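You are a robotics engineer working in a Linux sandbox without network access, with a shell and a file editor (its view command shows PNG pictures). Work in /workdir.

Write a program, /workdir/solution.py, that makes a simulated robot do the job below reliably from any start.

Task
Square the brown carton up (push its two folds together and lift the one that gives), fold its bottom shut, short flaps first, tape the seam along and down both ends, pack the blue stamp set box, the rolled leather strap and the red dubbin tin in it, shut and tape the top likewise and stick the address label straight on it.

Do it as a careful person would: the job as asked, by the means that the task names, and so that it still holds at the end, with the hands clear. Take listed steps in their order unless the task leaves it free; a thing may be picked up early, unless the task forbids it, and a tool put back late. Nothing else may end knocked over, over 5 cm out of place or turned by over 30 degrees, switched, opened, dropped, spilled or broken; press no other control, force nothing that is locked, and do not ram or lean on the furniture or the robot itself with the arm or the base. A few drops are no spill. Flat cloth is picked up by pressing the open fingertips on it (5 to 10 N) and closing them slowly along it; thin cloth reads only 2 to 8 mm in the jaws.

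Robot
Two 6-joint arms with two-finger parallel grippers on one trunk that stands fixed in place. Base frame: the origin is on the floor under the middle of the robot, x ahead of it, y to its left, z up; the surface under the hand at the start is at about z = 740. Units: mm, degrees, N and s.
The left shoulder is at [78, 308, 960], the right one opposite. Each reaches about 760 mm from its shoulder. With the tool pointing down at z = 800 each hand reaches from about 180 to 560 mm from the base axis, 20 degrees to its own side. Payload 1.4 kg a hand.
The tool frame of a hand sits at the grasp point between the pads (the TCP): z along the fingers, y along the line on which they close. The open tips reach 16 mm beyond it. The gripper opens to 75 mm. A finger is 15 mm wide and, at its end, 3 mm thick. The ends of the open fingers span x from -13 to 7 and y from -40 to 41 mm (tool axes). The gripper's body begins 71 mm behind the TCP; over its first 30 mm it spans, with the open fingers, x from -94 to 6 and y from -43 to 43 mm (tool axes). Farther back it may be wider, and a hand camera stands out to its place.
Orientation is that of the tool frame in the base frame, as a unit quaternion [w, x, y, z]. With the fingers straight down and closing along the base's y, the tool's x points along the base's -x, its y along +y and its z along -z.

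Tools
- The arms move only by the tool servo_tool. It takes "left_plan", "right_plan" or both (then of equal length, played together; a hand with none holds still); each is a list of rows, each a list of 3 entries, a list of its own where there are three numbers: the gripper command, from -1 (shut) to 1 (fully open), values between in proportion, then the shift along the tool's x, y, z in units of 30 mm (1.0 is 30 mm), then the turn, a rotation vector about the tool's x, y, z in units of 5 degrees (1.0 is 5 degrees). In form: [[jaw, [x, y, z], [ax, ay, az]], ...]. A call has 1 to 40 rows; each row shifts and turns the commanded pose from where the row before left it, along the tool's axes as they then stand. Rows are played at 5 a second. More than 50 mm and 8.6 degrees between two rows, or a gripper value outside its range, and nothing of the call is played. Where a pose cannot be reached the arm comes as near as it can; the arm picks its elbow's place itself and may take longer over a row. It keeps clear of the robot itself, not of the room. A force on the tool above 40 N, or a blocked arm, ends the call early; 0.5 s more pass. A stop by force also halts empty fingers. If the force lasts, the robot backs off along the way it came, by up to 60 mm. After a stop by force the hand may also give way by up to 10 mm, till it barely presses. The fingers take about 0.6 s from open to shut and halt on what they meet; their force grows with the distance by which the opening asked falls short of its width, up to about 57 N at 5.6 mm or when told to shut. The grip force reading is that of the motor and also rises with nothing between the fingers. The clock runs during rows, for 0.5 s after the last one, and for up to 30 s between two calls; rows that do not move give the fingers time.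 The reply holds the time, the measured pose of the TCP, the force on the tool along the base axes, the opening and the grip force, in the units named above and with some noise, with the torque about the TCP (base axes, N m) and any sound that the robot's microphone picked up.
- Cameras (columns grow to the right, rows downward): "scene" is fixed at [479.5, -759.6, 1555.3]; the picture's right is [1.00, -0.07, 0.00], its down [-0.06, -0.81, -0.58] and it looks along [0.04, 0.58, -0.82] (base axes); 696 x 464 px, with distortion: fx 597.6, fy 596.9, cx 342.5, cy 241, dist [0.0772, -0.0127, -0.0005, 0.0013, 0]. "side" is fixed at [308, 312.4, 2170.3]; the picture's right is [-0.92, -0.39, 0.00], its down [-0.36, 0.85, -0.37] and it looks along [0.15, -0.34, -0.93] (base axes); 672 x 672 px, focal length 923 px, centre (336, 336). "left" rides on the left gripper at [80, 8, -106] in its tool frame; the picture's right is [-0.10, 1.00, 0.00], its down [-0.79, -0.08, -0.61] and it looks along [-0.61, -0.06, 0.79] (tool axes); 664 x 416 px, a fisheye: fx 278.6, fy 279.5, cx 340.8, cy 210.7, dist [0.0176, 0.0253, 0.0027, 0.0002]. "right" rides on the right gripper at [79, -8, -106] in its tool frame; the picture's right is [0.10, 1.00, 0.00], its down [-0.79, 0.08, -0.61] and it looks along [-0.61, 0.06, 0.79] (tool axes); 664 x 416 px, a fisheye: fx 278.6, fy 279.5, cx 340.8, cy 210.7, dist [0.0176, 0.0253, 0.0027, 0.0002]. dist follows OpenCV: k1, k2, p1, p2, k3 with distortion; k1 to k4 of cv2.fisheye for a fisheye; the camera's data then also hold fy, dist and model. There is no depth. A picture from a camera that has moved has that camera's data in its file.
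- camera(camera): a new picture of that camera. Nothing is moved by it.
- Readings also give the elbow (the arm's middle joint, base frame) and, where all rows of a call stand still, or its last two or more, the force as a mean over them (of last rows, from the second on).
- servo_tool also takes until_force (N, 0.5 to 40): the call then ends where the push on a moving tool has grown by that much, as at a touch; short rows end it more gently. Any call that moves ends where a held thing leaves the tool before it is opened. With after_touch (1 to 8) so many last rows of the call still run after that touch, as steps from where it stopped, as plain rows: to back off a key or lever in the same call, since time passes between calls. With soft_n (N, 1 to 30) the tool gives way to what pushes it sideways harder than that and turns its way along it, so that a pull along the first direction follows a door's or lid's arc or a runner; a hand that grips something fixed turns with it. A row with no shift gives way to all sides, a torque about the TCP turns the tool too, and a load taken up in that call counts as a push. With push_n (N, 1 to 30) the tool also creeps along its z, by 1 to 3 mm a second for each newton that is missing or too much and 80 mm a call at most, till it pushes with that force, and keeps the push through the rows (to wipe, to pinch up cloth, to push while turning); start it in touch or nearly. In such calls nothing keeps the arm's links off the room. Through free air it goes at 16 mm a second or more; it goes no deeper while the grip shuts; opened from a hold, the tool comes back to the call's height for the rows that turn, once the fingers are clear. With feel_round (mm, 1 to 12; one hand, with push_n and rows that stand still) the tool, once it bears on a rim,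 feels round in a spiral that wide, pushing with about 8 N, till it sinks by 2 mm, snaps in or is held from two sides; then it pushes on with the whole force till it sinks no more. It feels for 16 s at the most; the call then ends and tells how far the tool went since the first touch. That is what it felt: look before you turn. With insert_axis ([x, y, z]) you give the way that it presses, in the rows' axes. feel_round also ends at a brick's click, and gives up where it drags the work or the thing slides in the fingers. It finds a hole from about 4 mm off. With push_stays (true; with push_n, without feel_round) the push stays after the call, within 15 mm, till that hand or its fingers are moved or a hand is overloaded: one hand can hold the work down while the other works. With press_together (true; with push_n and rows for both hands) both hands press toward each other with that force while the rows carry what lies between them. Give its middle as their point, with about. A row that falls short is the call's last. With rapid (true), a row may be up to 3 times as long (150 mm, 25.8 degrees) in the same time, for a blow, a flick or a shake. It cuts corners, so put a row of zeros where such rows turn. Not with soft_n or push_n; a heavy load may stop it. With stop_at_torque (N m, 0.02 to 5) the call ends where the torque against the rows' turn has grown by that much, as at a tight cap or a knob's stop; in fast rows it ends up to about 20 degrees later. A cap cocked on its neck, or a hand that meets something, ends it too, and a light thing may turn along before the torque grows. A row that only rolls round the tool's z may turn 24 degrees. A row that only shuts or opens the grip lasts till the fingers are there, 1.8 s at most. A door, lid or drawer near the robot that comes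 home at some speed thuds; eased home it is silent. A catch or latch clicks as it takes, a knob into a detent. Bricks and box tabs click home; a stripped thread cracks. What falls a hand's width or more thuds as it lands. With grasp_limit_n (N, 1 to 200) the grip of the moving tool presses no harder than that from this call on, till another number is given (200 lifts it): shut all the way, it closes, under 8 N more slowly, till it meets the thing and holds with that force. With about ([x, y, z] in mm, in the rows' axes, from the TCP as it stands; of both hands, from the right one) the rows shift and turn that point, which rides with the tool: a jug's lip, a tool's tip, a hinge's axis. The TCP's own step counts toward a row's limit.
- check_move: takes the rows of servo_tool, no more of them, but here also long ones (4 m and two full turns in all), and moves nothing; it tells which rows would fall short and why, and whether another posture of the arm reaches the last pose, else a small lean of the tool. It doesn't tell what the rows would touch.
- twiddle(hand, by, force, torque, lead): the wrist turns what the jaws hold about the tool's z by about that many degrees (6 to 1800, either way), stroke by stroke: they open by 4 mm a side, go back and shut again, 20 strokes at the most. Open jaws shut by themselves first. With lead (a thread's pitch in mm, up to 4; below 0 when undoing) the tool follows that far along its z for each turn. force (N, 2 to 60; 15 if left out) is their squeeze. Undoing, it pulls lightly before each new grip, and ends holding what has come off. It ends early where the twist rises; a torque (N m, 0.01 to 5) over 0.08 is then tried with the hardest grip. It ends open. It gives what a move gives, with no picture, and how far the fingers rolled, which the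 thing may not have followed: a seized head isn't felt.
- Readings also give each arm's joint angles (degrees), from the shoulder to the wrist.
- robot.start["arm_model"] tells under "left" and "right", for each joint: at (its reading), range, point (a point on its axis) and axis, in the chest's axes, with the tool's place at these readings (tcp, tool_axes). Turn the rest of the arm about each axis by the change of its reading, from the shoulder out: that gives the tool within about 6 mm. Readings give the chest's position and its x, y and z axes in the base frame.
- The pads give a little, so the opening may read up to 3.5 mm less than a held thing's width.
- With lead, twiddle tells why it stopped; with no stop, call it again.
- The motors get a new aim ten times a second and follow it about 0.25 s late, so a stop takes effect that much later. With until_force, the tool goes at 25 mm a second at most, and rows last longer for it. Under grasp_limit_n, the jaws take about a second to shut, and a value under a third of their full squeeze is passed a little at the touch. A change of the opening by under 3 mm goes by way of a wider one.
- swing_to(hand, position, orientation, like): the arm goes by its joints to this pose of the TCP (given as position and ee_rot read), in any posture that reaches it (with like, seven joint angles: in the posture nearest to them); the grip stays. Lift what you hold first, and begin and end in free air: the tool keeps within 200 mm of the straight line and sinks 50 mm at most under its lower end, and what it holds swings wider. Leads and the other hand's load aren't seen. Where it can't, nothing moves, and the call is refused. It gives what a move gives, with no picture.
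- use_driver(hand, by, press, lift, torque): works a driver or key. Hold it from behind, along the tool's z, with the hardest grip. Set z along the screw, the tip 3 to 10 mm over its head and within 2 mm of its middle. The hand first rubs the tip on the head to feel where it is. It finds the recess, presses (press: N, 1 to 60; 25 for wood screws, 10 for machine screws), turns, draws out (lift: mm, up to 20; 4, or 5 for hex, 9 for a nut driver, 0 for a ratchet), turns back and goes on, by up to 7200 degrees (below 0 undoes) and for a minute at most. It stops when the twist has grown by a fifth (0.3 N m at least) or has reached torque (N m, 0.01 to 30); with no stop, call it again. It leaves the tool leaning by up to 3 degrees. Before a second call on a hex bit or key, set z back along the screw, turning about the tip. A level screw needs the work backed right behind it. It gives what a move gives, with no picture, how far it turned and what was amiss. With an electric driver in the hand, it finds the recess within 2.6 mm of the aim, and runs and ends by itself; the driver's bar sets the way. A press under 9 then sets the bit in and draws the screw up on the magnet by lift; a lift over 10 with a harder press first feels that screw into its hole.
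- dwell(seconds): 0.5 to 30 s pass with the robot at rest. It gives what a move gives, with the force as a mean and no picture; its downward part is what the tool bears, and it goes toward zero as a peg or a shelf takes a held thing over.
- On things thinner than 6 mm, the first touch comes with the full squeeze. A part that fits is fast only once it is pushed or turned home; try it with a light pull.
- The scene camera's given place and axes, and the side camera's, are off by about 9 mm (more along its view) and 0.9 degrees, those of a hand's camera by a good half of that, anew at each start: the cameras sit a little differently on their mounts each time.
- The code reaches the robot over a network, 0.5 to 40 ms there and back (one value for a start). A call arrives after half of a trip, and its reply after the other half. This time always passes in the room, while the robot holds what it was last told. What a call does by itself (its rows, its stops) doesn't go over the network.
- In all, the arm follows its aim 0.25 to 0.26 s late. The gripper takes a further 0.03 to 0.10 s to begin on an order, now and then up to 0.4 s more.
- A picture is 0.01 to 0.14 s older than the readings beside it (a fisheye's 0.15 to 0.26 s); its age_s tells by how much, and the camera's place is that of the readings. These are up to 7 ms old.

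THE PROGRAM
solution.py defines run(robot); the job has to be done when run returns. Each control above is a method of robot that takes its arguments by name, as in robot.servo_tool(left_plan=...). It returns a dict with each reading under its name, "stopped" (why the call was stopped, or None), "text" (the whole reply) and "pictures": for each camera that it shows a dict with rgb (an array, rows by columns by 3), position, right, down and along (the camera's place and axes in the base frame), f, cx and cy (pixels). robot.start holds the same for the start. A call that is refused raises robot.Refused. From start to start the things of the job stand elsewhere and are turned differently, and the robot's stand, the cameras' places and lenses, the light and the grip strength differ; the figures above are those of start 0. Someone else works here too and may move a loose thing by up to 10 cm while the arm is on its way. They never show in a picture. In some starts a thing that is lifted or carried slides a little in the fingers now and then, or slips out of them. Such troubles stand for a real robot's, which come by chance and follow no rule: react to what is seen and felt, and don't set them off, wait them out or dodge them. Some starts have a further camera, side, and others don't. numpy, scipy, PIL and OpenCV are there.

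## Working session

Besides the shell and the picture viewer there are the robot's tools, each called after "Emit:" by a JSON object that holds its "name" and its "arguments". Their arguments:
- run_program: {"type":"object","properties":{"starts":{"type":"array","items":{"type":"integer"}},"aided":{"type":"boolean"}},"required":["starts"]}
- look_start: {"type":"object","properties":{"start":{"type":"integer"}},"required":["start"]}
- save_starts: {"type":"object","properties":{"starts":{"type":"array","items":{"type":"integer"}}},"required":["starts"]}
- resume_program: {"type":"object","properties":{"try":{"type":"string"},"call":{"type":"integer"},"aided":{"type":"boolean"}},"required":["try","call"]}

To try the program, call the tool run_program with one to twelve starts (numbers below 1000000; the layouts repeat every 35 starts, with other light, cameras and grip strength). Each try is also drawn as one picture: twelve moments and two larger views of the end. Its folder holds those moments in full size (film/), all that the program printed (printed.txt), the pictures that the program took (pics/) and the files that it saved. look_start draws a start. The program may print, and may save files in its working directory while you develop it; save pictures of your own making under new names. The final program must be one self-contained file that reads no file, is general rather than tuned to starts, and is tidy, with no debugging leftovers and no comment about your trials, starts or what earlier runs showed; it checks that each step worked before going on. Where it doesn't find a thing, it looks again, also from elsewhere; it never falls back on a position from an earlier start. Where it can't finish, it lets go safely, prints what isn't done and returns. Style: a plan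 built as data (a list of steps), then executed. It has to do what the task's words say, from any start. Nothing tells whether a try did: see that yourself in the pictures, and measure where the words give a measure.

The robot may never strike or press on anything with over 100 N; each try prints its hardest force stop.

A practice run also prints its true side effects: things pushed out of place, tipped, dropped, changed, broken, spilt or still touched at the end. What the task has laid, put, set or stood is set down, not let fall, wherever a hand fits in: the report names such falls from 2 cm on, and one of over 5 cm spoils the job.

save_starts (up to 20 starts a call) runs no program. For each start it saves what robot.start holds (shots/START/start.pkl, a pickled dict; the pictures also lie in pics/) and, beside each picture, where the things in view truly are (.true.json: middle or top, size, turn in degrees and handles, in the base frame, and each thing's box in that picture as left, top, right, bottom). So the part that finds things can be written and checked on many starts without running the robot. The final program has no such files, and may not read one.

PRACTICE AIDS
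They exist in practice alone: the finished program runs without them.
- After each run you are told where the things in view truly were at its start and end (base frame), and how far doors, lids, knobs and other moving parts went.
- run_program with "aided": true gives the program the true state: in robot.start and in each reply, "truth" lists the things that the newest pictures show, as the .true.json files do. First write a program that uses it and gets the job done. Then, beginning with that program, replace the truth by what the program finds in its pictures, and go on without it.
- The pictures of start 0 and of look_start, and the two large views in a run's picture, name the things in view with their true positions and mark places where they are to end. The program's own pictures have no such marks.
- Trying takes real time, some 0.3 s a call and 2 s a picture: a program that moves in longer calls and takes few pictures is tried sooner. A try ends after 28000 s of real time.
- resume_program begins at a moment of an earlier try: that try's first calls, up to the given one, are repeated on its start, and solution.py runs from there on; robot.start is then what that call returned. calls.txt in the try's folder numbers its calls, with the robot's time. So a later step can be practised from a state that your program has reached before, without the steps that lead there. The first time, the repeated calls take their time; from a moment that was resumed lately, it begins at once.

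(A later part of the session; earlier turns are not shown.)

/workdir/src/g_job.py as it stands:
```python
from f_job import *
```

```bash
cd /workdir; cat src/f_job.py src/h_plan.py src/z_dev.py
```

```text
from e_see import *
# ---------------------------------------------------------------------------------------------- looking about

# Stops of the left and right hand: x, y, z, yaw, pitch, roll.
SURVEY = [((330, 200, 960, 0, 0, 0), (330, -330, 960, 0, 0, 0)), ((380, 200, 900, 0, 0, 45), (400, -300, 900, 0, 0, -45)),
          ((380, 220, 900, 0, 0, -50), (400, -300, 900, 0, 0, 60)), ((420, 280, 920, 25, 25, 0), (420, -130, 930, 35, 10, 0)),
          ((470, 220, 930, 0, 25, 0), (470, -230, 1000, 60, 35, 0)), ((480, 150, 900, 0, 45, 60), (500, -300, 920, 30, 35, -70)),
          ((400, 80, 930, -30, 10, 0), (480, -420, 920, -10, 25, 0)), ((480, -70, 950, -45, 35, 0), (330, -520, 950, -20, 0, 0)),
          ((450, -30, 920, -90, 30, 0), (380, -500, 920, -75, 30, 0)), ((440, -150, 990, -60, 45, 0), (440, -560, 940, -10, 22, 0)),
          ((480, -80, 960, -60, 40, -50), (400, -480, 880, 0, 0, 90))]
# Where a thing is sought when it is not where it was last seen: the middle and the reach of (x, y, yaw).
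HAUNTS = {'flat carton': ((450, -130, 0), (200, 240, 35)), 'tape gun': ((480, -520, 10), (200, 260, 70)),
          'label': ((570, 110, -10), (200, 240, 55)), 'tray': ((400, 120, 0), (200, 240, 30)),
          'stamp set box': ((440, 20, 0), (230, 380, 90)), 'dubbin tin': ((420, 20, 0), (230, 380, 0)),
          'leather strap': ((420, 20, 0), (230, 380, 0))}
WORK = np.array([480.0, -225, 30])  # where both hands reach all round the carton
SIGHT = turn(Y, 16) @ shift(-80, 0, 106)  # the tool, from a line of sight that passes the fingers


class Job:
    """The rig, and what is known about the things on the table."""

    def __init__(self, robot):
        self.rig = Rig(robot)
        self.left, self.right = self.rig.arms
        self.shapes, self.places, self.first_places = dict(SHAPES), {}, {}
        self.grasp = {}

    def note(self, name, place, shape=None):
        self.shapes[name] = shape or self.shapes[name]
        self.places[name] = np.array(place, float)
        self.rig.room[name] = self.shapes[name].blocks(self.places[name])

    def frame(self, name):
        return self.shapes[name].frame(self.places[name])

    def watch(self, arm, target, distance=260, slant=20, away_from=None):
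        """Turns a hand's camera on a point, from near where the hand is or from well away from a place."""
        yaw, pitch, roll, share = every(np.arange(-120, 121, 15), slant + np.array([0, -12, 12, 24]), (0, -40, 40), (1, 0.85, 1.2))
        poses = pose(target) @ aim(yaw, pitch, roll) @ shift(z=-distance * share) @ SIGHT
        cost = norm(arm.joints(poses) - arm.q) / 12 + np.abs(pitch - slant) / 4 + np.abs(share - 1) * 20
        if away_from is not None:
            cost -= np.minimum(norm(origin(poses) - away_from), 200) / 8
        self.rig.travel(arm, poses[self.rig.choose(arm, poses[:, None], cost, opening=75)], None if arm.held.size else 75)

    def search(self, name, views, guess, reach, tries=400):
        """Fits a thing in the views that show most of where it may be. Tells whether it is there."""
        shape, guess, reach = self.shapes[name], np.array(guess, float), np.array(reach, float)

        def best(points):
            return sorted(views, key=lambda v: -np.multiply(*v.sample(v.open, points[None])).mean())[:6]
        if tries > 400:
            area = patch(*(guess[:2] + np.outer(np.linspace(-1, 1, 5), reach[:2])).T, TABLE + 30)
            guess, reach = shape.fit(best(area), guess, reach, tries), np.minimum(reach, 15)
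        views = best(shape.outline(guess)[:, 0])
        place = shape.fit(views, guess, reach)
        edges, colour = shape.evidence(place, views)
        found = edges > 0.42 and (colour > 0.45 or not shape.marks)
        if found:
            self.note(name, place)
        return found

    def find(self, name, arms, views=None, reach=None):
        """Looks for a thing where it was, then wherever it may be, then from elsewhere. Tells how far it has moved."""
        before = self.places.get(name)
        for attempt in range(4):
            views = views or [study(v) for v in self.rig.look(*arms)]
            middle, wide = HAUNTS.get(name) or (before, np.maximum(reach, [120, 120, 35, 0, 0, 0, 0, 0]))
            near = np.minimum(wide, (20, 20, 8)) if reach is None else reach
            if before is not None and self.search(name, views, before, near) or self.search(name, views, middle, wide, 3000):
                moved = self.places[name] - (self.places[name] if before is None else before)
                return norm(moved[:3] * [1, 1, 2])
            target = (middle if before is None or attempt > 1 else before)[:2]
            for arm in arms if attempt < 3 else ():
                self.watch(arm, np.r_[target, TABLE + 40], 360, 30, origin(arm.goal))
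            views = None
        raise Failed(f'the {name} is nowhere to be seen')

    def approach(self, name, arms, go):
        """Lets go() bring the hands up to a thing until the thing proves to be still in its place."""
        for _ in range(4):
            go()
            ready = [arm.goal for arm in arms]
            if self.find(name, arms) < 10 and all(arm.goal is T for arm, T in zip(arms, ready)):
                return
        raise Failed(f'the {name} keeps moving')

    def find_carton(self, shear=12, folds=6):
        for arm in self.rig.arms:
            self.watch(arm, origin(self.frame('carton')), 380, 45)
        self.find('carton', self.rig.arms, reach=np.r_[25, 25, 10, shear, np.zeros(4) + folds])
        return self.places['carton']


def survey(job):
    rig, views = job.rig, []
    for number, stops in enumerate(SURVEY):
        ways = {arm: np.linspace(*arm.joints(np.array([arm.goal, shift(*stop[:3]) @ aim(*stop[3:])])), 6)[1:]
                for arm, stop in zip(rig.arms, stops)}
        rig.move({arm: arm.true_tool(q, arm.loads(), arm.flaws) for arm, q in ways.items()}, step=45)
        views += rig.look(*rig.arms, fixed=number in (0, 8))
    support = calibrate(rig, views)
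    require(np.median(support) > 60, 'the cameras do not agree')
    views = [study(v) for v in views]
    for name in HAUNTS:
        job.find(name, [job.right if HAUNTS[name][0][1] < 0 else job.left], views)


# ----------------------------------------------------------------------------------- squaring and turning over

def end_of_finger(opening, side=-1):
    return np.array([-2, side * opening / 2, 15])


def clear_spot(job):
    """Where the carton can be opened and leant over without touching anything, as near the work place as can be."""
    x, y, yaw = job.places['flat carton']
    spots = vec(*every(np.clip(x, 430, 480) + np.array([0, -20]), y - np.arange(40, 171, 10), np.clip(yaw + np.arange(-20, 21, 10), 0, 20)))
    leant = Carton(True, False).outline(np.c_[spots, np.tile([-45, 0, 0, 0, 0], (len(spots), 1))]).reshape(len(spots), -1, 3)
    others = [b for name in HAUNTS if name != 'flat carton' for b in job.rig.room[name]]
    gaps = off_blocks(np.pad(leant, ((0, 0), (0, 0), (0, 1))), others).min(-1)
    return spots[np.argmax(np.minimum(gaps, 35) * 10 - norm((spots - WORK) * [1, 1, 3]))]


def corner_grips(angle):
    """Ways for the right hand, jaws half open, to have its lower fingertip under the fold that has risen by the angle."""
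    out = np.interp(angle, (0, 20, 90), (-4, -3, 1))
    along = np.interp(angle, (0, 60, 90, 135), (168, 162, 151, 139))
    tip = vec(0, -LONG - along * cos(angle) - out * sin(angle), along * sin(angle) - out * cos(angle))
    return pose(tip) @ (turn(X, 25) @ aim(0, np.arange(15, 50, 6)) @ pose(-end_of_finger(60)))[:, None]


def square_up(job):
    rig, left, right = job.rig, job.left, job.right
    lean, pitch = every((28, 35, 42), (5, 15, 25, 35, 45))
    pushers = (shift(0, LONG + 3, 3) @ turn(X, -lean) @ aim(0, pitch) @ BY_TIP)[:, None]
    angle, share, left_gap, left_lift, right_gap, right_lift = np.array([
        (0, 0, 10, 90, 10, 90), (0, 0, 9, 14, 11, 14), (0, 0, 8, 1, 10, 1), (0, 0, 0, 0, -2, 1), (0, 0, 0, -3, -22, 5),
        (8, 0, 0, -3, -24, 5), (20, 0, 0, -3, -24, 3), (35, 0, 0, -3, -22, 0), (50, 0, 0, -3, -16, 0), (65, 0, 0, -3, -10, 0),
        (70, 0, -2, 8, -7, 0), (80, .5, -6, 8, -7, 0), (90, 1, -6, 8, -7, 0)]).T

    def paths():
        start = job.places['flat carton']
        x, y, yaw = (start + np.outer(share, clear_spot(job) - start)).T
        ways = {left: spot(x, y, TABLE, yaw) @ shift(0, left_gap, left_lift) @ pushers,
                right: spot(x, y, TABLE, yaw) @ shift(0, -right_gap, right_lift) @ corner_grips(angle)}
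        return {arm: T[rig.choose(arm, T, 25 * T[:, 0, 2, 2], opening=60 * (arm is right), touching=4, ignore=['flat carton'], other=NOTHING)]
                for arm, T in ways.items()}

    def go():
        for (arm, path), opening in zip(paths().items(), (0, 60)):
            rig.travel(arm, path[0], opening)
    job.approach('flat carton', rig.arms, go)
    ways = paths()
    for part, step, settle in ((1, 25, 2), (2, 6, 1), (slice(3, 5), 6, 0), (slice(5, 8), 8, 0), (slice(8, 10), 8, 0), (slice(10, None), 10, 0)):
        rig.move({arm: path[part] for arm, path in ways.items()}, step=step, settle=settle)
    job.note('carton', np.r_[clear_spot(job), np.zeros(5)], Carton(True, False))
    del rig.room['flat carton']
    for attempt in range(3):
        lean_over(job, reach_for=attempt > 0)
        if job.find_carton(shear=30, folds=3)[3] < 13:
            return
    raise Failed('the carton does not stay square')


def lean_over(job, reach_for):
    """Bends the walls well past upright, so that they spring back to square."""
    rig, left, right = job.rig, job.left, job.right
    x, y, yaw, shear = job.places['carton'][:4]
    floor, angles = spot(x, y, TABLE, yaw), np.linspace(90 - shear, 135, 6)
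    along, ways = floor[:3, 1], floor @ corner_grips(angles)
    ways = np.concatenate([pose(45 * Z - 40 * along) @ ways[:, :1], ways], 1)
    path = ways[rig.choose(right, ways, 25 * ways[:, 0, 2, 2], ignore=['carton'], other=NOTHING)]
    if reach_for:
        rig.travel(right, path[0], 60, settle=1)
    rig.move({right: path[1]}, {right: 1.5 * along - 7 * Z}, step=6)
    if not reach_for:
        rig.move({left: [pose(30 * along + 25 * Z) @ left.goal, pose(170 * along + 100 * Z) @ left.goal]}, step=30)
    rig.move({right: path[2:]}, {right: 2.5 * along - 7 * Z}, step=10)
    rig.wait(5)
    rig.move({right: path[-2:0:-1]}, {right: -2 * Z}, step=14)
    rig.move({right: path[0]}, {right: 0 * Z})


def turn_over(job):
    """Lifts the carton by its end walls and sets it on the work place a quarter turn on, its near side up.

    The left hand's two fingertips turn it; the right hand's shut fingers are the pivot.
    """
    rig, left, right = job.rig, job.left, job.right
    carton, place = job.shapes['carton'], job.places['carton']
    angle, lift, share, gap = np.array([(0, 0, 0, 30), (0, 0, 0, 8), (0, 0, 0, 0), (0, 14, 0, 0), (15, 18, 0, 0), (30, 18, 0, 0),
                                        (45, 18, 0, 0), (60, 18, .1, 0), (75, 18, .3, 0), (90, 18, .6, 0), (90, 14, 1, 0),
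                                        (90, 1, 1, 0), (90, 1, 1, 2), (90, 1, 1, 30)]).T
    points = apply(inv(carton.frame(place)), carton.outline(place).reshape(-1, 3))
    x, y, yaw = (place[:3] + np.outer(share, WORK - place[:3])).T
    frames = spot(x, y, TABLE + lift - apply(turn(Y, angle), points)[..., 2].min(-1), yaw) @ turn(Y, angle)
    walls = frames @ inv(carton.frame(place)) @ carton.parts(place)[[1, 3], None] @ shift(2 + gap)
    spin, tilt = every(np.arange(0, 360, 10), (15, 25, 35))
    around, lean = every(np.arange(10, 71, 10), (14, 20, 26, 32))
    pivots = turn(Y, -around) @ turn(X, lean) @ aim() @ pose(-end_of_finger(81, 1))
    ways = {left: walls[0] @ (turn(X, spin) @ aim(180, 90 - tilt) @ BY_TIP)[:, None],
            right: pose(origin(walls[1])) @ turn(Z, yaw) @ pivots[:, None]}
    swept = [block(frames, points.min(0), points.max(0))]
    paths = {arm: T[rig.choose(arm, T, opening=75, touching=6, ignore=['carton'], also=swept, other=NOTHING)] for arm, T in ways.items()}
    rig.travel(left, paths[left][0], 60)
    rig.travel(right, paths[right][0], 75)
    for first, last, force, step in ((1, 2, 0, 12), (2, 3, 0, 4), (2, 3, 6, 4), (3, 9, 6, 10), (9, 12, 6, 9), (12, 13, 0, 1), (13, 14, 0, 12)):
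        inward = force * unit(origin(walls[1, last - 1]) - origin(walls[0, last - 1]))
        rig.move({arm: path[first:last] for arm, path in paths.items()}, {left: inward, right: -inward}, step=step, settle=2 * (first == 1))
    job.note('carton', np.r_[WORK, place[3], 0, 0, 0, 0], Carton(not carton.lying, carton.shut or not carton.lying))
    job.find_carton()


# ------------------------------------------------------------------------------------------------ the tape gun

ROLLER = np.array([142.0, -51, 0])
GUN_BALLS = np.array([(x, -16, 0, 17) for x in range(-140, -30, 25)] + [(*p, 30) for p in circle(26, 0, 37, 11, 6)]
                     + [(105, -30, -10, 18), (140, -48, 14, 14), (140, -48, -14, 14)], float)
CARRYING_GRASPS = shift(-64, -16.5, 0) @ aim(0, np.array([0, 10, 20, 30, 40]))
TAPING_GRASPS = shift(-42, -16.5, 0) @ aim(0, np.array([15]), 180)
GUN_STAND = spot(385, -585, 769, 42) @ shift(42, 16.5)


def take_gun(job, grasps):
    rig, arm = job.rig, job.right

    def way_in():
        paths = shift(z=np.array([75, 30, 0])) @ job.frame('tape gun') @ grasps[:, None]
        return paths[rig.choose(arm, paths, np.arange(len(grasps)) * 6, opening=60, touching=10, ignore=['tape gun'])]
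    job.approach('tape gun', [arm], lambda: rig.travel(arm, way_in()[0], 60))
    job.first_places.setdefault('tape gun', job.places['tape gun'])
    path = way_in()
    rig.move({arm: path[1:]}, step=20, settle=2)
    rig.jaws({arm: 0})
    require(15 < arm.width < 28, 'the tape gun is not in the hand')
    hold_gun(job, inv(job.frame('tape gun')) @ path[-1])
    del rig.room['tape gun']
    rig.move({arm: shift(z=45) @ arm.goal}, step=10)


def hold_gun(job, grasp):
    job.grasp[job.right] = grasp
    job.right.held, job.right.weight = carry(inv(grasp), GUN_BALLS), (-4.2 * Z, apply(inv(grasp), (15, 0, 0)))


def lay_gun(job, T):
    rig, arm = job.rig, job.right
    down = T @ job.grasp[arm]
    rig.travel(arm, shift(z=45) @ down, step=30, settle=1)
    rig.move({arm: shift(z=1) @ down}, step=8)
    arm.held, arm.weight = NOTHING, NO_FORCE
    rig.jaws({arm: 60})
    job.note('tape gun', np.r_[origin(T)[:2], yaw_of(T)])
    rig.move({arm: shift(z=70) @ down}, step=20)


def park_gun(job):
    take_gun(job, CARRYING_GRASPS)
    lay_gun(job, GUN_STAND)


def return_gun(job):
    take_gun(job, CARRYING_GRASPS)
    lay_gun(job, SHAPES['tape gun'].frame(job.first_places['tape gun']))
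from g_job import *
# --------------------------------------------------------------------------------------------------- the plan

PLAN = [
    ('find the things', survey),
    ('square the carton up', square_up),
    ('lay the tape gun ready', park_gun),
    ('stand the carton bottom up', turn_over),
]
from h_plan import *
import pickle, sys, types, base64, zlib, contextlib, traceback, time
np.set_printoptions(precision=1, suppress=True, linewidth=200)
def I(v): return ','.join(str(int(round(x))) for x in v)
class Tap:
    def __init__(s, robot, n):
        s.r, s.start, s.Refused, s.n, s.truth, s.t = robot, robot.start, robot.Refused, n, {}, 0
    def __getattr__(s, name):
        def call(**k):
            r = getattr(s.r, name)(**k); s.n += 1; s.t = r.get('time', s.t)
            if name == 'camera': s.truth.update({t['name']: t for t in r.get('truth', [])})
            else: s.last = r
            if r.get('heard'): print('   ', s.n, 'heard', r['heard'])
            return r
        return call
LOG, FITS, STATES = [], [], {}
def tell(tap):
    out = []
    for k, t in sorted(tap.truth.items()):
        if 'now' in t:
            if abs(t['now']) > 2 and k[13:] not in ('back wall', 'right wall'): out.append(''.join(w[:2 if w == 'back' else 1] for w in k.split()[2:]) + '=%d' % t['now'])
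        elif k == 'brown carton': out.append(f"{I(t['centre'])} y{t['yaw']:.0f} t{t['tilt']}")
    return ' '.join(out)
def pack_view(v):
    d = {k: getattr(v, k) for k in ('name', 'given', 'T', 'focal', 'centre', 'fisheye', 'dist', 'posture', 'arms', 'n')}
    d['png'] = cv2.imencode('.png', v.rgb)[1]; return d
def instrument():
    look, search, play, evidence = Rig.look, Job.search, Rig.play, Shape.evidence
    def look2(s, *a, **k):
        s.robot.truth = {}; V = look(s, *a, **k)
        for i, v in enumerate(V): v.n = s.robot.n - len(V) + 1 + i; LOG.append({**pack_view(v), 'truth': dict(s.robot.truth)})
        return V
    def evidence2(s, x, views):
        e = evidence(s, x, views); FITS.append((s, x, [v.n for v in views], e)); return e
    def search2(s, name, *a, **k):
        ok = search(s, name, *a, **k); f = FITS[-1]
        print('  see', s.rig.robot.n, name, I(f[1]), 'ev', I(np.array(f[3]) * 100), '' if ok else 'NO', *(['|', tell(s.rig.robot)] if name == 'carton' else [])); return ok
    def play2(s, paths, *a, **k):
        try: play(s, paths, *a, **k)
        finally:
            if TRACE[0] <= s.step <= TRACE[1] and hasattr(s.robot, 'r') and 'last' in s.robot.__dict__:
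                who = [f for f in traceback.extract_stack()[:-1] if f.name not in ('move', 'jaws', '<lambda>')][-1]
                if who.name not in ('settle', 'travel', 'survey'):
                    n = s.robot.n
                    if FILM:
                        fixed, s.fixed = s.fixed, {c: x for c, x in s.fixed.items() if c in FILM}; s.look(); s.fixed = fixed
                    print('   ', n, who.name[:9], *[f"{a.name[0]} e{I(change(a.goal, a.here))} F{I(s.robot.last[a.name + '_ft_force'])} w{a.width:.0f}" for a in paths], *(['|', tell(s.robot)] if FILM else []))
    Rig.look, Job.search, Rig.play, Shape.evidence = look2, search2, play2, evidence2
def register():
    m = sys.modules['sol'] = types.ModuleType('sol'); m.__dict__.update(globals())
    for c in list(globals().values()):
        if isinstance(c, type) and c.__module__ == Failed.__module__ and c is not Failed: c.__module__ = 'sol'
def run(robot):
    register(); instrument()
    with open('out.txt', 'w', buffering=1) as f, contextlib.redirect_stdout(f):
        if STATE:
            first, n, job = pickle.loads(zlib.decompress(base64.b64decode(STATE))); job.rig.robot = Tap(robot, n); job.shapes.update(SHAPES)
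        else: first, job = 0, Job(Tap(robot, 0))
        tap = job.rig.robot
        try:
            for k, (name, step, *args) in list(enumerate(PLAN))[first:LAST + 1]:
                job.rig.step = k
                if RETRY: attempt(job, name, step, args)
                else: step(job, *args)
                job.rig.wait(0.5); job.rig.robot = None; STATES[k + 1] = tap.n, pickle.dumps((k + 1, tap.n, job)); job.rig.robot = tap
                print(f'DONE {k} {name} call {tap.n} t={tap.t:.0f}')
        except Exception as e:
            print('FAIL', tap.n, repr(e), [f'{f.name}:{f.lineno}' for f in traceback.extract_tb(e.__traceback__)[1:]])
            job.rig.look(*job.rig.arms)
    pickle.dump((LOG, FITS), open('log.pkl', 'wb')); pickle.dump(STATES, open('states.pkl', 'wb'))
```

```bash
cd /workdir; cat src/e_see.py src/b_cam.py; cat src/build.py src/out.sh src/dry.py src/dryall.sh src/lib.py src/show.py src/mont.py
```

```text
from d_cal import *
# ------------------------------------------------------------------------------------------------- perception
# A thing is found by moving its model until its edges lie on edges, and its marks on their colours, in all views.

ALONG = np.linspace(0.08, 0.92, 6)[:, None]


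def study(view):
    """Adds to a view where no arm hides the scene, where each colour is, and its edges, coarse and fine."""
    logs = np.log(blur(view.rgb.astype(np.float32), 0.7) + 6)
    warm, yellow = blur(logs[..., 0] - logs[..., 1], 0.8), blur(logs[..., 1] - logs[..., 2], 0.8)
    light = logs[..., 1] - np.percentile(logs[..., 1], 85)
    grey = np.abs(warm) + np.abs(yellow) < 0.22
    near = np.zeros(warm.shape, np.uint8)
    for ball in view.arms:
        way = ball[:3] - origin(view.T)
        if norm(way) > ball[3] + 35 and unit(way) @ view.T[:3, 2] > 0.3:
            radius = np.arcsin((ball[3] + 14) / norm(way)) * view.focal[0] * 1.1
            cv2.circle(near, [int(u) for u in view.project(ball[:3])[0]], int(radius), 1, -1)
    hidden = (near > 0) & ((np.abs(yellow) < 0.2) & (np.abs(warm) < 0.35) | (light < -1.7)) | (view.rgb.max(-1) < 14)
    view.open = 1 - cv2.dilate(hidden.astype(np.float32), np.ones((5, 5)))
    colours = {'red': (warm > 0.4) & (warm - 2.2 * yellow > 0.2), 'blue': warm + yellow < -0.45,
               'leather': (warm > 0.42) & (warm - yellow > 0.12) & (warm - 2.2 * yellow < 0.05),
               'white': grey & (light > -0.15), 'dark': grey & (light < -0.35), 'amber': yellow - warm > 0.3,
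               'tan': (warm > 0.05) & (yellow > 0.2) & (warm - yellow < 0.12)}
    texture = blur(np.abs(blur(warm + yellow, 1.5) - blur(warm + yellow, 4)), 4)
    colours['card'] = colours['tan'] & (texture < 0.0085)
    view.colours = {name: (where.astype(np.float32) - 0.4) * view.open for name, where in colours.items()}
    view.edges = []
    for sigma in (3.0, 0.9):
        smooth = blur(logs * view.open[..., None], sigma) / (blur(view.open, sigma)[..., None] + 1e-4)
        slope = np.stack(np.gradient(smooth, axis=(1, 0)), -1) * view.open[..., None, None]
        usual = np.moveaxis(slope[view.colours['tan'] > 0][::5], -1, 1).reshape(-1, 3)
        whiten = np.eye(3)
        for _ in range(4 if len(usual) > 100 else 0):
            size = norm(usual @ whiten.T)
            whiten = np.linalg.inv(np.linalg.cholesky(np.cov(usual[size <= np.percentile(size, 85)].T) + 1e-9 * np.eye(3)))
        slope = (whiten.astype(np.float32) @ slope).reshape(warm.shape + (6,))
        slope /= (blur(norm(slope), 3 * sigma) + 3)[..., None]
        view.edges.append([np.ascontiguousarray(slope[..., k::2]) for k in (0, 1)])
    return view


def strokes(*corners, length=45):
    """A line through the corners, cut into strokes of a few points each."""
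    found = []
    for a, b in zip(np.array(corners[:-1], float), np.array(corners[1:], float)):
        stops = np.linspace(a, b, max(round(norm(b - a) / length), 1) + 1)
        found += [p + ALONG * (q - p) for p, q in zip(stops, stops[1:])]
    return np.array(found)


def rim(half_x, half_y, z, x=0, y=0):
    return strokes(*vec(x + half_x * np.array([1, 1, -1, -1, 1]), y + half_y * np.array([1, -1, -1, 1, 1]), z))


def circle(radius, z, x=0, y=0, count=8):
    angles = np.arange(count) * 360 / count
    return vec(x + radius * cos(angles), y + radius * sin(angles), z)


def ring(*where):
    return circle(*where, count=48).reshape(8, 6, 3)


def patch(xs, ys, z):
    return vec(*every(xs, ys), z)


class Shape:
    """A rigid thing on the table, placed by (x, y, yaw). Marks are (colour, weight, points); bounds are pairs of corners."""

    def __init__(self, edges, marks, *bounds, level=0):
        self.edges, self.marks, self.bounds, self.level = np.concatenate(edges), marks, bounds, level
        self.owners = np.zeros(len(self.edges), int)

    def frame(self, x):
        return spot(x[..., 0], x[..., 1], self.level, x[..., 2])

    def parts(self, x):
        return self.frame(x)[..., None, :, :]

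    def blocks(self, x):
        return [block(self.frame(x), *corners) for corners in zip(self.bounds[::2], self.bounds[1::2])]

    def showing(self, x, view):
        return np.ones(self.edges.shape[:2])

    def outline(self, x):
        T = self.parts(x)[..., self.owners, :, :]
        return self.edges @ np.swapaxes(T[..., :3, :3], -1, -2) + origin(T)[..., None, :]

    def edge_fit(self, outline, view, scale, showing):
        """How strong an edge the view shows along each stroke."""
        uv, seen = view.project(outline)
        way = unit(uv[..., -1, :] - uv[..., 0, :])
        pixels = uv.astype(np.float32).reshape(len(uv), -1, 2)
        gx, gy = (np.einsum('nes,nesc->nec', seen * showing, cv2.remap(g, pixels, None, cv2.INTER_LINEAR).reshape(seen.shape + (3,)))
                  for g in view.edges[scale])
        return (norm(gx * way[..., 1:] - gy * way[..., :1]) / len(ALONG)) ** 1.5

    def colour_fit(self, x, view):
        T = self.frame(x)
        return sum(weight * np.multiply(*view.sample(view.colours[colour], apply(T, points))).mean(-1)
                   for colour, weight, points in self.marks)

    def fit(self, views, guess, reach, tries=400):
        """The best place within reach of the guess, found by breeding the best of many random ones."""
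        random, guess, reach = np.random.default_rng(1), np.array(guess, float), np.array(reach, float)
        pool = np.r_[[guess], guess + random.uniform(-1, 1, (tries, len(guess))) * reach]
        for scale, keep, widest, rounds in ((0, 30, 1.0, 4), (0, 10, 0.5, 3), (1, 8, 0.3, 4), (1, 4, 0.1, 4)):
            showing = [self.showing(pool[0], view) for view in views]

            def score(x):
                outline = self.outline(x)
                edges = sum(self.edge_fit(outline[:, s.any(1)], v, scale, s[s.any(1)]).sum(-1) for v, s in zip(views, showing))
                return edges + sum(self.colour_fit(x, v) for v in views) - (((x - guess) / (reach + 1e-9)) ** 2).sum(-1)
            scores = score(pool)
            for _ in range(rounds):
                best = np.argsort(-scores)[:keep]
                size = widest * 0.04 ** random.random((120, 1)) * (random.random((120, len(guess))) < 0.5)
                young = pool[random.choice(best, 120)] + random.normal(size=size.shape) * size * reach
                young = np.clip(young, guess - reach, guess + reach)
                pool, scores = np.r_[pool[best], young], np.r_[scores[best], score(young)]
            pool = pool[np.argsort(-scores)[:40]]
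        return pool[0]

    def evidence(self, x, views):
        """The share of the visible strokes that lie on edges, and how much of the colours' full score is reached."""
        hits = count = colour = full = 1e-6
        outline = self.outline(x[None])
        for view in views:
            showing = self.showing(x, view)
            plain = (np.multiply(*view.sample(view.open, outline[0])) * showing).mean(-1) > 0.8
            hits += (self.edge_fit(outline, view, 1, showing)[0] > 0.6)[plain].sum()
            count += plain.sum()
            colour += np.sum(self.colour_fit(x[None], view))
            for _, weight, points in self.marks:
                full += max(0.6 * weight, -0.4 * weight) * np.multiply(*view.sample(view.open, apply(self.frame(x[None]), points))).mean()
        return hits / (count + 1), colour / (full + 2)


def drum(colour, radius, top):
    marks = [(colour, 30, circle(radius - 8, top)), (colour, -30, circle(radius + 11, top))]
    return Shape([ring(radius, top)], marks, (-radius, -radius, TABLE), (radius, radius, top))


SHAPES = {
    'flat carton': Shape([rim(137, 206, 751, 0, -84)] + [strokes((52 * k, y, 753), (137 * k, y, 753)) for k in (1, -1) for y in (-44, -50)],
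                         [('card', 60, patch((-110, -20, 20, 110), np.linspace(-265, 95, 6), 751))], (-137, -290, TABLE), (137, 122, 754)),
    'tape gun': Shape([ring(37, 26, 37, 11), ring(53, 26, 37, 11), rim(65, 10.5, 14, -88, -16.5)],
                      [('red', 30, circle(27, 26, 37, 11)), ('red', 40, patch(np.linspace(-140, -35, 6), (-22, -11), 10)),
                       ('red', -20, circle(46, 26, 37, 11))], (-154, -28, -29), (-20, -5, 18), (-10, -38, -29), (85, 60, 29),
                      (85, -62, -29), (154, 0, 29), level=769),
    'stamp set box': Shape([rim(25, 55, 780)], [('blue', 40, patch((-19, 19), (-49, -35, 35, 49), 780))], (-25, -55, TABLE), (25, 55, 780)),
    'dubbin tin': drum('red', 25, 784),
    'leather strap': drum('leather', 25.5, 776),
    'tray': Shape([rim(89, 84, 753)], [('tan', -40, patch((-75, 0, 75), (-70, 0, 70), 748)), ('dark', 20, rim(80, 75, 748)[:, 2])],
                  (-90, -85, TABLE), (90, 85, 753)),
    'label': Shape([rim(57, 38, 815)], [('white', 40, patch((-20, 15, 50), (-30, 0, 30), 815)),
                                        ('dark', 40, np.r_[patch((-15, 20, 50), (-48, 48), 815), patch(68, (-25, 25), 815)])],
                   (-36, -60, TABLE), (86, 60, 815)),
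}


LONG, WIDE, FLAP = 122.0, 87.0, 86.0  # half the carton's length and width between the walls' middles, a flap's depth
HINGES = np.array([51.0, 47, 51, 47])  # from the walls' middle to the far, left, near and right flaps' hinges


class Carton(Shape):
    """The opened carton, placed by (x, y, yaw, shear, and how far its far, left, near and right upper flaps are folded).

    Its frame lies amid the walls with y along the seam. It stands with one end up, or lies with its axis along x.
    Its other end, the lower or farther one, has straight flaps or is shut.
    """

    def __init__(self, lying, shut):
        self.lying, self.shut, self.marks = lying, shut, ()
        self.level = TABLE + (WIDE + 2 if lying else 53 if shut else 137)
        self.halves = np.r_[vec(2, [LONG, WIDE] * 2, HINGES), vec(2, [LONG - 1, WIDE - 3] * 4, FLAP / 2)]
        rims = [rim(half[1] + 1, half[2], 2)[..., [2, 0, 1]] for half in self.halves]
        self.edges = np.concatenate(rims)
        self.owners = np.repeat(np.arange(12), [len(r) for r in rims])

    def parts(self, x):
        shear = x[..., 3:4]
        across = vec(cos(shear), -sin(shear), 0)
        middles = WIDE * across * [[1], [0], [-1], [0]] + LONG * Y * [[0], [1], [0], [-1]]
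        frame = self.frame(x)[..., None, :, :]
        if self.lying:
            frame = frame @ shift(z=WIDE * (cos(shear) - 1)) @ turn(Y, -90)
        walls = frame @ pose(middles) @ turn(Z, np.array([0, 90, 180, 270]) + heading(across) * [0, 1, 0, 1])
        upper = walls @ shift(z=HINGES) @ turn(Y, -x[..., 4:]) @ shift(z=FLAP / 2)
        lower = walls @ turn(X, 180) @ shift(z=HINGES) @ turn(Y, -90 * self.shut) @ shift(z=FLAP / 2)
        return np.concatenate([walls, upper, lower], -3)

    def blocks(self, x):
        return list(zip(self.parts(x), self.halves))

    def showing(self, x, view):
        """Which points no other panel hides. Straight creases hardly show."""
        points, frames = self.outline(x).reshape(-1, 3), inv(self.parts(x))
        local, eye = apply(frames, points), apply(frames, origin(view.T))[:, None]
        t = local[..., :1] / (local[..., :1] - eye[..., :1] + 1e-9)
        through = (np.abs(local + t * (eye - local))[..., 1:] < self.halves[:, None, 1:] + 2).all(-1)
        behind = through & (t[..., 0] > 0) & (t[..., 0] < 1) & (np.abs(local[..., 0]) > 3)
        level = np.abs(np.diff(self.edges[:, :2, 2]))[:, 0] < 1e-6
        is_wall, outward = self.owners < 4, self.edges[:, 0, 2] > 0
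        upper = np.where(is_wall, outward, self.owners < 8)
        fold = np.where(upper, x[4 + self.owners % 4], 90 * self.shut)
        crease = level & (is_wall & (fold < 25) | ~is_wall & ~outward)
        return ~behind.any(0).reshape(self.edges.shape[:2]) * ~crease[:, None] * 1.0
from a_geo import *
# ---------------------------------------------------------------------------------------------------- cameras


def blur(image, sigma):
    return cv2.GaussianBlur(image, (0, 0), sigma)


class View:
    """One picture with its lens, its place as given and its place T as calibrated."""

    def __init__(self, name, data):
        self.name = name
        self.rgb = np.ascontiguousarray(data['rgb'])
        u, _, vt = np.linalg.svd(np.column_stack([data['right'], data['down'], data['along']]))
        self.given = self.T = pose(data['position'], u @ vt)
        self.focal = vec(data['f'], data.get('fy', data['f']))
        self.centre = vec(data['cx'], data['cy'])
        self.fisheye = data.get('model') == 'fisheye'
        self.dist = np.array(data.get('dist', np.zeros(5)), float)
        self.posture = None
        self.arms = np.zeros((0, 4))

    def project(self, points):
        """The pixels of points, and whether they are in the picture."""
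        p = (np.asarray(points, float) - origin(self.T)) @ self.T[:3, :3]
        if self.fisheye:
            angle = np.arctan2(norm(p[..., :2]), p[..., 2])
            xy = unit(p[..., :2]) * (angle * np.polyval(np.r_[self.dist[3::-1], 1], angle ** 2))[..., None]
            seen = angle < 1.1
        else:
            x, y = np.moveaxis(p[..., :2] / np.maximum(p[..., 2:], 1), -1, 0)
            rr, (k1, k2, p1, p2, k3) = x * x + y * y, self.dist
            s = 1 + rr * (k1 + rr * (k2 + rr * k3)) + 2 * (p1 * y + p2 * x)
            xy, seen = vec(x * s + p2 * rr, y * s + p1 * rr), rr < 1
        uv = xy * self.focal + self.centre
        return uv, seen & ((uv > 1) & (uv < np.array(self.rgb.shape[1::-1]) - 2)).all(-1)

    def rays(self, uv):
        K = np.r_[np.c_[np.diag(self.focal), self.centre], [Z]]
        undistort = cv2.fisheye.undistortPoints if self.fisheye else cv2.undistortPoints
        xy = undistort(np.array(uv, float).reshape(-1, 1, 2), K, self.dist)[:, 0]
        return unit(vec(*xy.T, 1)) @ self.T[:3, :3].T

    def sample(self, image, points):
        uv, seen = self.project(points)
        return cv2.remap(image, uv.astype(np.float32), None, cv2.INTER_LINEAR), seen
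# build.py [final] [from=RUN[.START]:STEP] [last=K] [trace=a-b] [film=scene,side] [retry=1]
import sys,re,pickle,base64,glob,zlib
A=dict(a.partition('=')[::2] for a in sys.argv[1:])
mods=['a_geo','b_cam','c_rig','d_cal','e_see','f_job','g_job','h_plan']+([] if 'final' in A else ['z_dev'])
t='\n\n'.join(re.sub(r'^from \w+ import \*\n','',open(f'/workdir/src/{m}.py').read(),flags=re.M) for m in mods)
if 'final' not in A:
    state=None
    if 'from' in A:
        r,k=A['from'].split(':'); r,_,s=r.partition('.'); d=glob.glob(f'/workdir/runs/{int(r):03d}_start{s or "*"}')[0]
        n,b=pickle.load(open(d+'/states.pkl','rb'))[int(k)]; state=base64.b64encode(zlib.compress(b)); print('resume',d.split('/')[-1],n)
    t+=f"\nSTATE={state!r}\nLAST={A.get('last',99)}\nTRACE={tuple(map(int,A.get('trace','-1--1'.replace('-1--1','99-99')).split('-')))}\nFILM={A.get('film','')!r}\nRETRY={A.get('retry',0)}\n"
open('/workdir/solution.py','w').write(t); compile(t,'solution.py','exec')
cd /workdir; date +%T; n=$(ls runs | tail -1 | cut -c1-3); for d in runs/${R:-$n}_*; do echo $d; cut -c1-${W:-200} $d/out.txt | grep -E "${G:-.}" | tail -${T:-200}; done; [ -n "$1" ] && python3 src/show.py - "$@"; true
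# dry.py START.. : the plan on a kinematic stand-in with perfect sight
from lib import *
sys.path.insert(0,'/workdir/dev'); from lay import truth
import traceback,time
class Fake:
    class Refused(Exception): pass
    def __init__(s,st):
        s.start=pickle.load(open(f'/workdir/shots/{st}/start.pkl','rb')); s.t=0
        s.T={h:Arm(h,s.start).reading for h in('left','right')}; s.w={h:75 for h in s.T}
    def out(s):
        d={'stopped':None,'heard':'rip, '*12+'snap'}; s.t+=.5
        for h,T in s.T.items():
            x,y,z,w=Rotation.from_matrix(T[:3,:3]).as_quat(); d.update({h+'_position':T[:3,3],h+'_ee_rot':[w,x,y,z],h+'_width':s.w[h]})
        return d
    def servo_tool(s,**k):
        for h in s.T:
            for j,p,r in k.get(h+'_plan',[]):
                assert norm(np.array(p))<50/30 and norm(np.array(r))<8.6/5 and -1<=j<=1
                s.T[h]=s.T[h]@nudge(np.eye(4),np.r_[np.array(p)*30,np.array(r)*5]); s.w[h]=(j+1)*37.5
        s.t+=max(len(k.get(h+'_plan',[])) for h in s.T)/5
        return s.out()
    def dwell(s,seconds): s.t+=seconds-.5; return s.out()
def layout(st):
    P=pickle.load(open('/workdir/src/layouts.pkl','rb'))[st%35]; return P
def search(s,name,views,guess,reach,tries=0):
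    s.note(name,s.places.get(name,s.lay.get(name))); return True
Job.search=search; Rig.look=lambda s,*a,**k:[]; S.calibrate=lambda *a:[99]; S.STIFFNESS=S.STIFFNESS*1e4; S.FRICTION=S.FRICTION*0
HARD=('reach','room','free way')
def req(c,m):
    if not c and any(h in m for h in HARD): raise Failed(m)
S.require=req
exec(open('/workdir/src/dry_extra.py').read())
choose=Rig.choose; play=Rig.play; V='v' in sys.argv
def choose2(s,arm,paths,cost=0,**c):
    k=choose(s,arm,paths,cost,**c); f=traceback.extract_stack()[-2]
    if V and f.name!='watch': print('    choose',f.name,arm.name,k,'of',len(paths),'ease',round(s.rate(arm,paths[k:k+1],**c)[0]))
    return k
def play2(s,paths,*a,**k):
    f=[f for f in traceback.extract_stack()[:-1] if f.name not in('move','jaws','settle')][-1]
    Q={arm:arm.joints(np.array(p)) for arm,p in paths.items()}; B={arm:arm.balls(Q.get(arm),arm.opening) for arm in s.arms}
    for arm,q in Q.items():
        for key,val in (('slack',arm.chain.slack(q).min()),('arms',off_balls(B[arm],B[s.other(arm)]).min()),('room',off_blocks(B[arm][:,-16:],[b for n,g in s.room.items() if n!='carton' for b in g]).min())):
            if val<s.worst.get(key,(99,))[0]: s.worst[key]=(round(val),arm.name[0],f.lineno)
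    play(s,paths,*a,**k)
Rig.choose=choose2; Rig.play=play2
for st in [int(a) for a in sys.argv[1:] if a.isdigit()]:
    r=Fake(st); job=Job(r); job.lay=layout(st); o=[]; t0=time.time()
    try:
        for k,(name,step,*args) in enumerate(PLAN):
            job.rig.worst={}; step(job,*args); w=job.rig.worst
            if V: print(k,name,round(r.t),w)
            o+=[f'{k}:{n}{v}' for n,v in w.items() if v[0]<{'slack':1,'arms':8,'room':3}[n]]
        print(st,'ok',round(r.t),'s cpu',round(time.time()-t0),*o)
    except Exception as e: print(st,'FAIL',k,repr(e),[f'{f.name}:{f.lineno}' for f in traceback.extract_tb(e.__traceback__)[1:] if f.name[-1]!='2'],*o)
cd /workdir; (python3 src/dry.py $(seq 0 17) > /tmp/o1 2>&1 & python3 src/dry.py $(seq 18 34) >/tmp/o2 2>&1; wait); cat /tmp/o1 /tmp/o2 | grep -vE "cpu [0-9]+$" | sed "s/'move:[0-9]*', 'play:[0-9]*', //; s/, 'req:[0-9]*'//; s/'//g" | cut -c1-170 | head -${1:-14}; cat /tmp/o1 /tmp/o2 | grep -c " ok "
import sys,glob,pickle,os
sys.path.insert(0,'/workdir')
import solution as S
from solution import *
from mont import mont
S.register()
def rundir(r):
    if r=='-': return max(glob.glob('/workdir/runs/*'))
    r,_,s=r.partition('.'); return glob.glob(f'/workdir/runs/{int(r):03d}_start{s or "*"}')[0]
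def unpack(d):
    v=View.__new__(View); v.__dict__.update(d); v.rgb=cv2.imdecode(d['png'],1); return v
def logs(r):
    L,F=pickle.load(open(rundir(r)+'/log.pkl','rb')); return {d['n']:d for d in L},F
def state(r,k): return pickle.loads(pickle.load(open(rundir(r)+'/states.pkl','rb'))[k][1])[2]
def draw(v,fits):
    im=v.rgb[...,::-1].copy()
    for s,x in fits:
        uv,ok=v.project(s.outline(x)); ok&=s.showing(x,v)>0
        for p in uv[ok][::2]: cv2.circle(im,tuple(int(a) for a in np.round(p*8)),7,(0,255,0),-1,cv2.LINE_AA,3)
    return im
# show.py RUN cols width [cams] [a-b | n,n,..] [at=x,y,z,r] [raw]
from lib import *
if os.path.exists('v/a.png'): os.remove('v/a.png')
ims=[];ns=[]
for run in sys.argv[1].split('+'):
    L,F=logs(run); sel=list(L); at=None
    for a in sys.argv[4:]:
        if a=='raw': F=[]
        elif a[:3]=='at=': at=np.array(a[3:].split(','),float)
        elif a[:5]=='last=': sel=sel[-int(a[5:]):]
        elif a[0].isalpha(): sel=[n for n in sel if L[n]['name'] in a]
        elif '-' in a: lo,hi=map(int,a.split('-')); sel=[n for n in sel if lo<=n<=hi]
        else: sel=[int(n) for n in a.split(',')]
    for n in sel:
        v=unpack(L[n]); im=draw(v,[f[:2] for f in {(type(f[0]),len(f[0].edges)):f for f in F if n in f[2]}.values()])
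        if at is not None:
            uv=v.project(at[:3])[0]; r=int(at[3]*v.focal[0]/norm(at[:3]-origin(v.T))); im=cv2.getRectSubPix(im,(2*r,int(1.6*r)),tuple(map(float,uv)))
        elif v.name=='side': im=im[110:-110]
        ims.append(im); ns.append(n)
mont(ims,'v/a.png',int(sys.argv[2]),int(sys.argv[3]),ns)
import sys, cv2, numpy as np
def mont(files, out, cols=4, w=480, labels=None):
    ims=[]
    for i,f in enumerate(files):
        im=cv2.imread(f) if isinstance(f,str) else f
        h=int(im.shape[0]*w/im.shape[1]); im=cv2.resize(im,(w,h),interpolation=cv2.INTER_AREA if w<im.shape[1] else cv2.INTER_CUBIC)
        if labels: cv2.putText(im,str(labels[i]),(4,16),0,0.55,(0,255,255),2)
        ims.append(im)
    H=max(i.shape[0] for i in ims)
    ims=[np.pad(i,((0,H-i.shape[0]),(0,0),(0,0))) for i in ims]
    while len(ims)%cols: ims.append(np.zeros_like(ims[0]))
    cv2.imwrite(out,np.vstack([np.hstack(ims[r:r+cols]) for r in range(0,len(ims),cols)]))
if __name__=='__main__':
    out,cols,w=sys.argv[1],int(sys.argv[2]),int(sys.argv[3]); fs=sys.argv[4:]
    mont(fs,out,cols,w,['/'.join(f.split('/')[-3:]).replace('pics/','').replace('.png','') for f in fs])
```

```bash
cd /workdir; cat dev/e2.py; ls runs/008_start1; head -c 5000 runs/008_start1/out.txt 2>/dev/null || head -c 5000 runs/008_start1/printed.txt; echo; cat runs/032_start1/out.txt
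```

```text
from rig0 import *
def exp(g):
    c=g.truth['brown carton']
    # frame: x away from robot, y left, origin at the middle of the front wall on the table
    C=pose([*c['centre'][:2],740],turn(Z,c['yaw']+90)); g.mem['C']=C
    RL=turn(X,-28)@O(0,15); RR=turn(X,20)@O(0,20)
    L=lambda y,z:C@tip([0,y,z],RL); R=lambda y,z:C@tip([0,y,z],RR)
    g.move(left=L(135,120),right=R(-305,120),jaw={'left':-1,'right':-1})
    g.move(left=L(133,20),right=R(-303,20),settle=2)
    g.look('left','right','scene','side')
    g.move(left=L(133,4),right=R(-303,3),step=5)
    g.move(left=L(118,3),right=R(-288,3),step=5)
    g.move(left=L(105,3),right=R(-275,3),step=5)
    g.look('left','right','scene','side')
    g.mark('pressed')
    for a in [6,12,20,30,45,60,75,90]:
        t=np.radians(a); pre=15 if a<40 else 5
        g.move(right=R(-120-170*np.cos(t)+pre,170*np.sin(t)-min(a,60)*.2),step=6)
        g.look('scene','side')
    g.mark('up')
    g.move(right=R(-220,150),step=6)
    g.look('scene','side')
    g.robot.dwell(seconds=10); g.n+=1
    g.look('scene','side')
calls.txt
film
film.png
log.pkl
pics
printed.txt
solution.py
states.pkl
track.pkl
1 l [397.1 102.2 873.1] err [-6.   2.6 -0.1] [ 0.6  1.  -1. ] F [-2.4  0.   0. ] w 0.0 q [ 20  17 114  23  73  33] dq [-0.1 -0.2 -0.1  1.8 -0.2 -1.1]
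1 r [ 445.7 -351.   874.7] err [-3.4 -1.   1.2] [-0.7  1.  -1. ] F [-1.9  0.3 -0.2] w 0.1 q [-16  27  96  44  66 -15] dq [ 0.  -0.5  0.1  0.7  1.1  0.8]
4 l settled [407.   97.  773.8] [3.8 1.1] q [ 20  32 122  -2  73  34]
4 r settled [ 451.3 -348.5  771.8] [3.  0.8] q [-16  38 105  23  65 -16]
  LOOK 9 ton [424 -41 742] yaw -84.0 tilt 0 babf=0 baw=178 fbf=0 lbf=0 ltf=0 lw=2 rbf=0 rtf=0 rw=2 gun [ 474 -454  769] yaw 11.0 tilt 0
10 l [402.   97.9 759.3] err [-1.3  0.3  2.1] [ 0.2  0.2 -0.1] F [0.  0.5 0.2] w 0.0 q [ 20  34 122  -3  73  34] dq [ 0.2 -0.5  0.   0.7  0.2 -0. ]
10 r [ 448.4 -347.4  757.4] err [-0.5  0.6  0.9] [0.  0.2 0.1] F [-1.5  0.4  2.1] w 0.1 q [-16  41 105  22  65 -16] dq [ 0.  -0.  -0.2  0.5 -0.  -0. ]
11 l [402.3  83.3 756.3] err [-2.6  0.6  0.1] [ 0.3  0.  -0.4] F [-1.4  1.3  0.9] w 0.0 q [ 22  36 121  -3  74  36] dq [ 0.1 -0.3  0.3  0.3  0.  -0.4]
11 r [ 448.5 -343.6  756.6] err [  1.2 -10.5   0.1] [-2.8 -0.3  0.5] F [-1.2 -8.  10.4] w 0.1 q [-14  40 107  19  68 -15] dq [-0.4 -0.2 -0.3  0.1  2.3 -1.5]
12 l [406.6  74.  756.2] err [0.3 4.2 0. ] [ 0.8 -0.2 -0.3] F [-2.4  3.2  2.1] w 0.0 q [ 24  37 119  -3  75  36] dq [-0.4 -0.1  0.   0.6  0.4 -1.1]
12 r [ 448.1 -341.   755.9] err [  2.2 -20.9  -0.6] [-6.  -0.6  0.5] F [ -2.5 -11.7  12.6] w 0.1 q [-12  38 109  18  71 -14] dq [-0.5 -0.6 -0.3  0.   5.3 -2.7]
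  LOOK 17 ton [424 -51 742] yaw -83.0 tilt 0 babf=0 baw=178 fbf=0 lbf=0 ltf=0 lw=2 rbf=0 rtf=0 rw=2 gun [ 474 -454  769] yaw 11.0 tilt 0
MARK pressed 18
19 r [ 453.4 -339.8  763.4] err [  7.6 -20.6  -6.7] [-6.3 -1.9  0.2] F [ 1.3 -7.1 -2. ] w 0.1 q [-12  37 109  17  71 -14] dq [-0.4  0.3  0.1 -2.7  5.4 -2.3]
  LOOK 21 ton [425 -50 743] yaw -82.0 tilt 1 babf=0 baw=178 lbf=0 ltf=0 lw=2 rbf=0 rtf=0 rw=2 gun [ 474 -454  769] yaw 11.0 tilt 0
22 r [ 454.  -337.1  779.5] err [  8.4 -20.7  -6.9] [-5.9 -2.   0.1] F [ 0.9 -6.5 -1.6] w 0.1 q [-12  35 108  20  71 -13] dq [-0.4  0.6 -0.1 -2.7  5.2 -2.2]
  LOOK 24 ton [425 -47 748] yaw -82.0 tilt 3 babf=0 baw=178 lbf=0 ltf=0 lw=2 rbf=0 rtf=0 rw=2 gun [ 474 -454  769] yaw 11.0 tilt 0
25 r [ 455.3 -333.8  801.5] err [ 10.4 -23.9  -6.1] [-6.7 -2.8  0.5] F [ 2.1 -9.4 -0.5] w 0.1 q [-11  32 108  23  72 -13] dq [-0.6  0.3  0.2 -3.4  5.5 -3. ]
  LOOK 27 ton [426 -47 755] yaw -82.0 tilt 6 babf=0 baw=178 lbf=0 ltf=0 lw=2 rbf=0 rtf=0 rw=2 gun [ 474 -454  769] yaw 11.0 tilt 0
28 r [ 458.5 -328.   827.1] err [ 14.9 -30.5  -5.4] [-8.5 -3.6  0.3] F [  1.1 -12.5   1.3] w 0.1 q [-10  28 107  26  74 -12] dq [-0.8  0.3 -0.2 -3.8  7.1 -3.6]
  LOOK 30 ton [427 -46 762] yaw -81.0 tilt 10 babf=0 baw=178 lbf=0 ltf=0 lw=2 rbf=0 rtf=0 rw=2 gun [ 474 -454  769] yaw 11.0 tilt 0
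31 r [ 461.2 -318.2  860.2] err [ 19.4 -37.6  -4.5] [-10.6  -4.9  -0. ] F [  1.3 -14.    2.3] w 0.1 q [ -7  23 105  30  76 -10] dq [-1.   0.  -0.2 -4.6  9.1 -4.4]
  LOOK 33 ton [428 -43 772] yaw -81.0 tilt 15 babf=0 baw=178 fbf=0 lbf=0 ltf=0 lw=2 rbf=0 rtf=0 rw=2
34 r [ 470.1 -303.3  887.7] err [ 32.  -57.7  -1. ] [-16.3  -8.1  -1.1] F [  4.2 -22.    6.5] w 0.1 q [ -2  19 104  30  84  -6] dq [-1.5 -0.3 -0.3 -6.5 14.8 -6.6]
  LOOK 36 ton [431 -40 781] yaw -79.0 tilt 19 babf=0 baw=178 fbf=0 lbf=0 ltf=0 lw=2 rbf=0 rtf=0 rw=2
37 r [ 443.3 -215.5  904.1] err [  9.5 -10.7  -1.6] [-3.6 -2.8  0.1] F [ 1.4 -2.6  2. ] w 0.1 q [  5  17 104  36  74   5] dq [-0.2 -0.1  0.2 -2.   3.4 -1.7]
  LOOK 39 ton [428 -45 743] yaw -81.0 tilt 0 babf=0 baw=104 fbf=1 lbf=0 ltf=0 lw=76 rbf=0 rtf=0 rw=76
40 r [ 430.9 -169.   908. ] err [ 1.7 -8.  -3.5] [-2.2 -0.8  0.5] F [-0.6 -3.6  0. ] w 0.1 q [ 12  17 103  37  75  12] dq [-0.3  0.1  0.2 -0.1  1.7 -1.6]
  LOOK 42 ton [426 -52 743] yaw -82.0 tilt 1 babf=0 baw=85 fbf=1 lbf=0 ltf=0 lw=94 rbf=0 rtf=0 rw=94
MARK up 43
44 r [ 443.  -266.8  903.3] err [ 2.8 -1.4 -0.2] [-0.9 -0.4 -0.8] F [-2.2 -0.2 -0.6] w 0.1 q [ -4  20 101  41  69  -2] dq [ 0.2  0.  -0.1 -0.5  1.2  0.7]
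  LOOK 46 ton [426 -54 742] yaw -83.0 tilt 0 babf=0 baw=119 fbf=1 lbf=0 ltf=0 lw=60 rbf=0 rtf=0 rw=60
  LOOK 49 ton [426 -54 742] yaw -83.0 tilt 0 babf=0 baw=119 fbf=1 lbf=0 ltf=0 lw=60 rbf=0 rtf=0 rw=60

  see 56 flat carton 431,-43,6 ev 68,78 
    57 square_up l e-4,0,3,0,1,0 F0,0,1 w0 r e-1,2,0,0,0,0 F0,1,1 w60 | 424,-41,742 y-84 t0
    61 square_up l e0,-1,-1,0,0,0 F0,0,2 w0 r e-1,-1,0,0,0,0 F0,1,1 w60 | 424,-41,742 y-84 t0
    63 square_up l e2,0,1,0,-1,0 F-2,3,6 w0 r e5,-12,-4,-3,-1,0 F3,-6,-2 w60 | 426,-40,742 y-83 t0
    65 square_up l e2,0,1,0,-1,0 F-1,3,7 w0 r e12,-30,-9,-9,-3,0 F1,-11,2 w61 | 428,-37,767 y-82 t12
    67 square_up l e2,0,1,0,0,1 F-2,5,9 w0 r e27,-57,-6,-17,-7,0 F4,-23,7 w62 | 432,-31,784 y-80 t21
    69 square_up l e0,0,0,0,0,0 F-1,2,4 w0 r e0,0,0,0,0,0 F2,-2,0 w60 | 429,-20,784 y-81 t21 lw=2
FAIL 70 Failed('the move was stopped: stopped in row 8 (left hand): the force on the tool passed its limit at 46 N (the readings are from after the stop); the commanded pose is now the measured one') ['square_up:1002', 'move:411', 'play2:1163', 'play:397']
```

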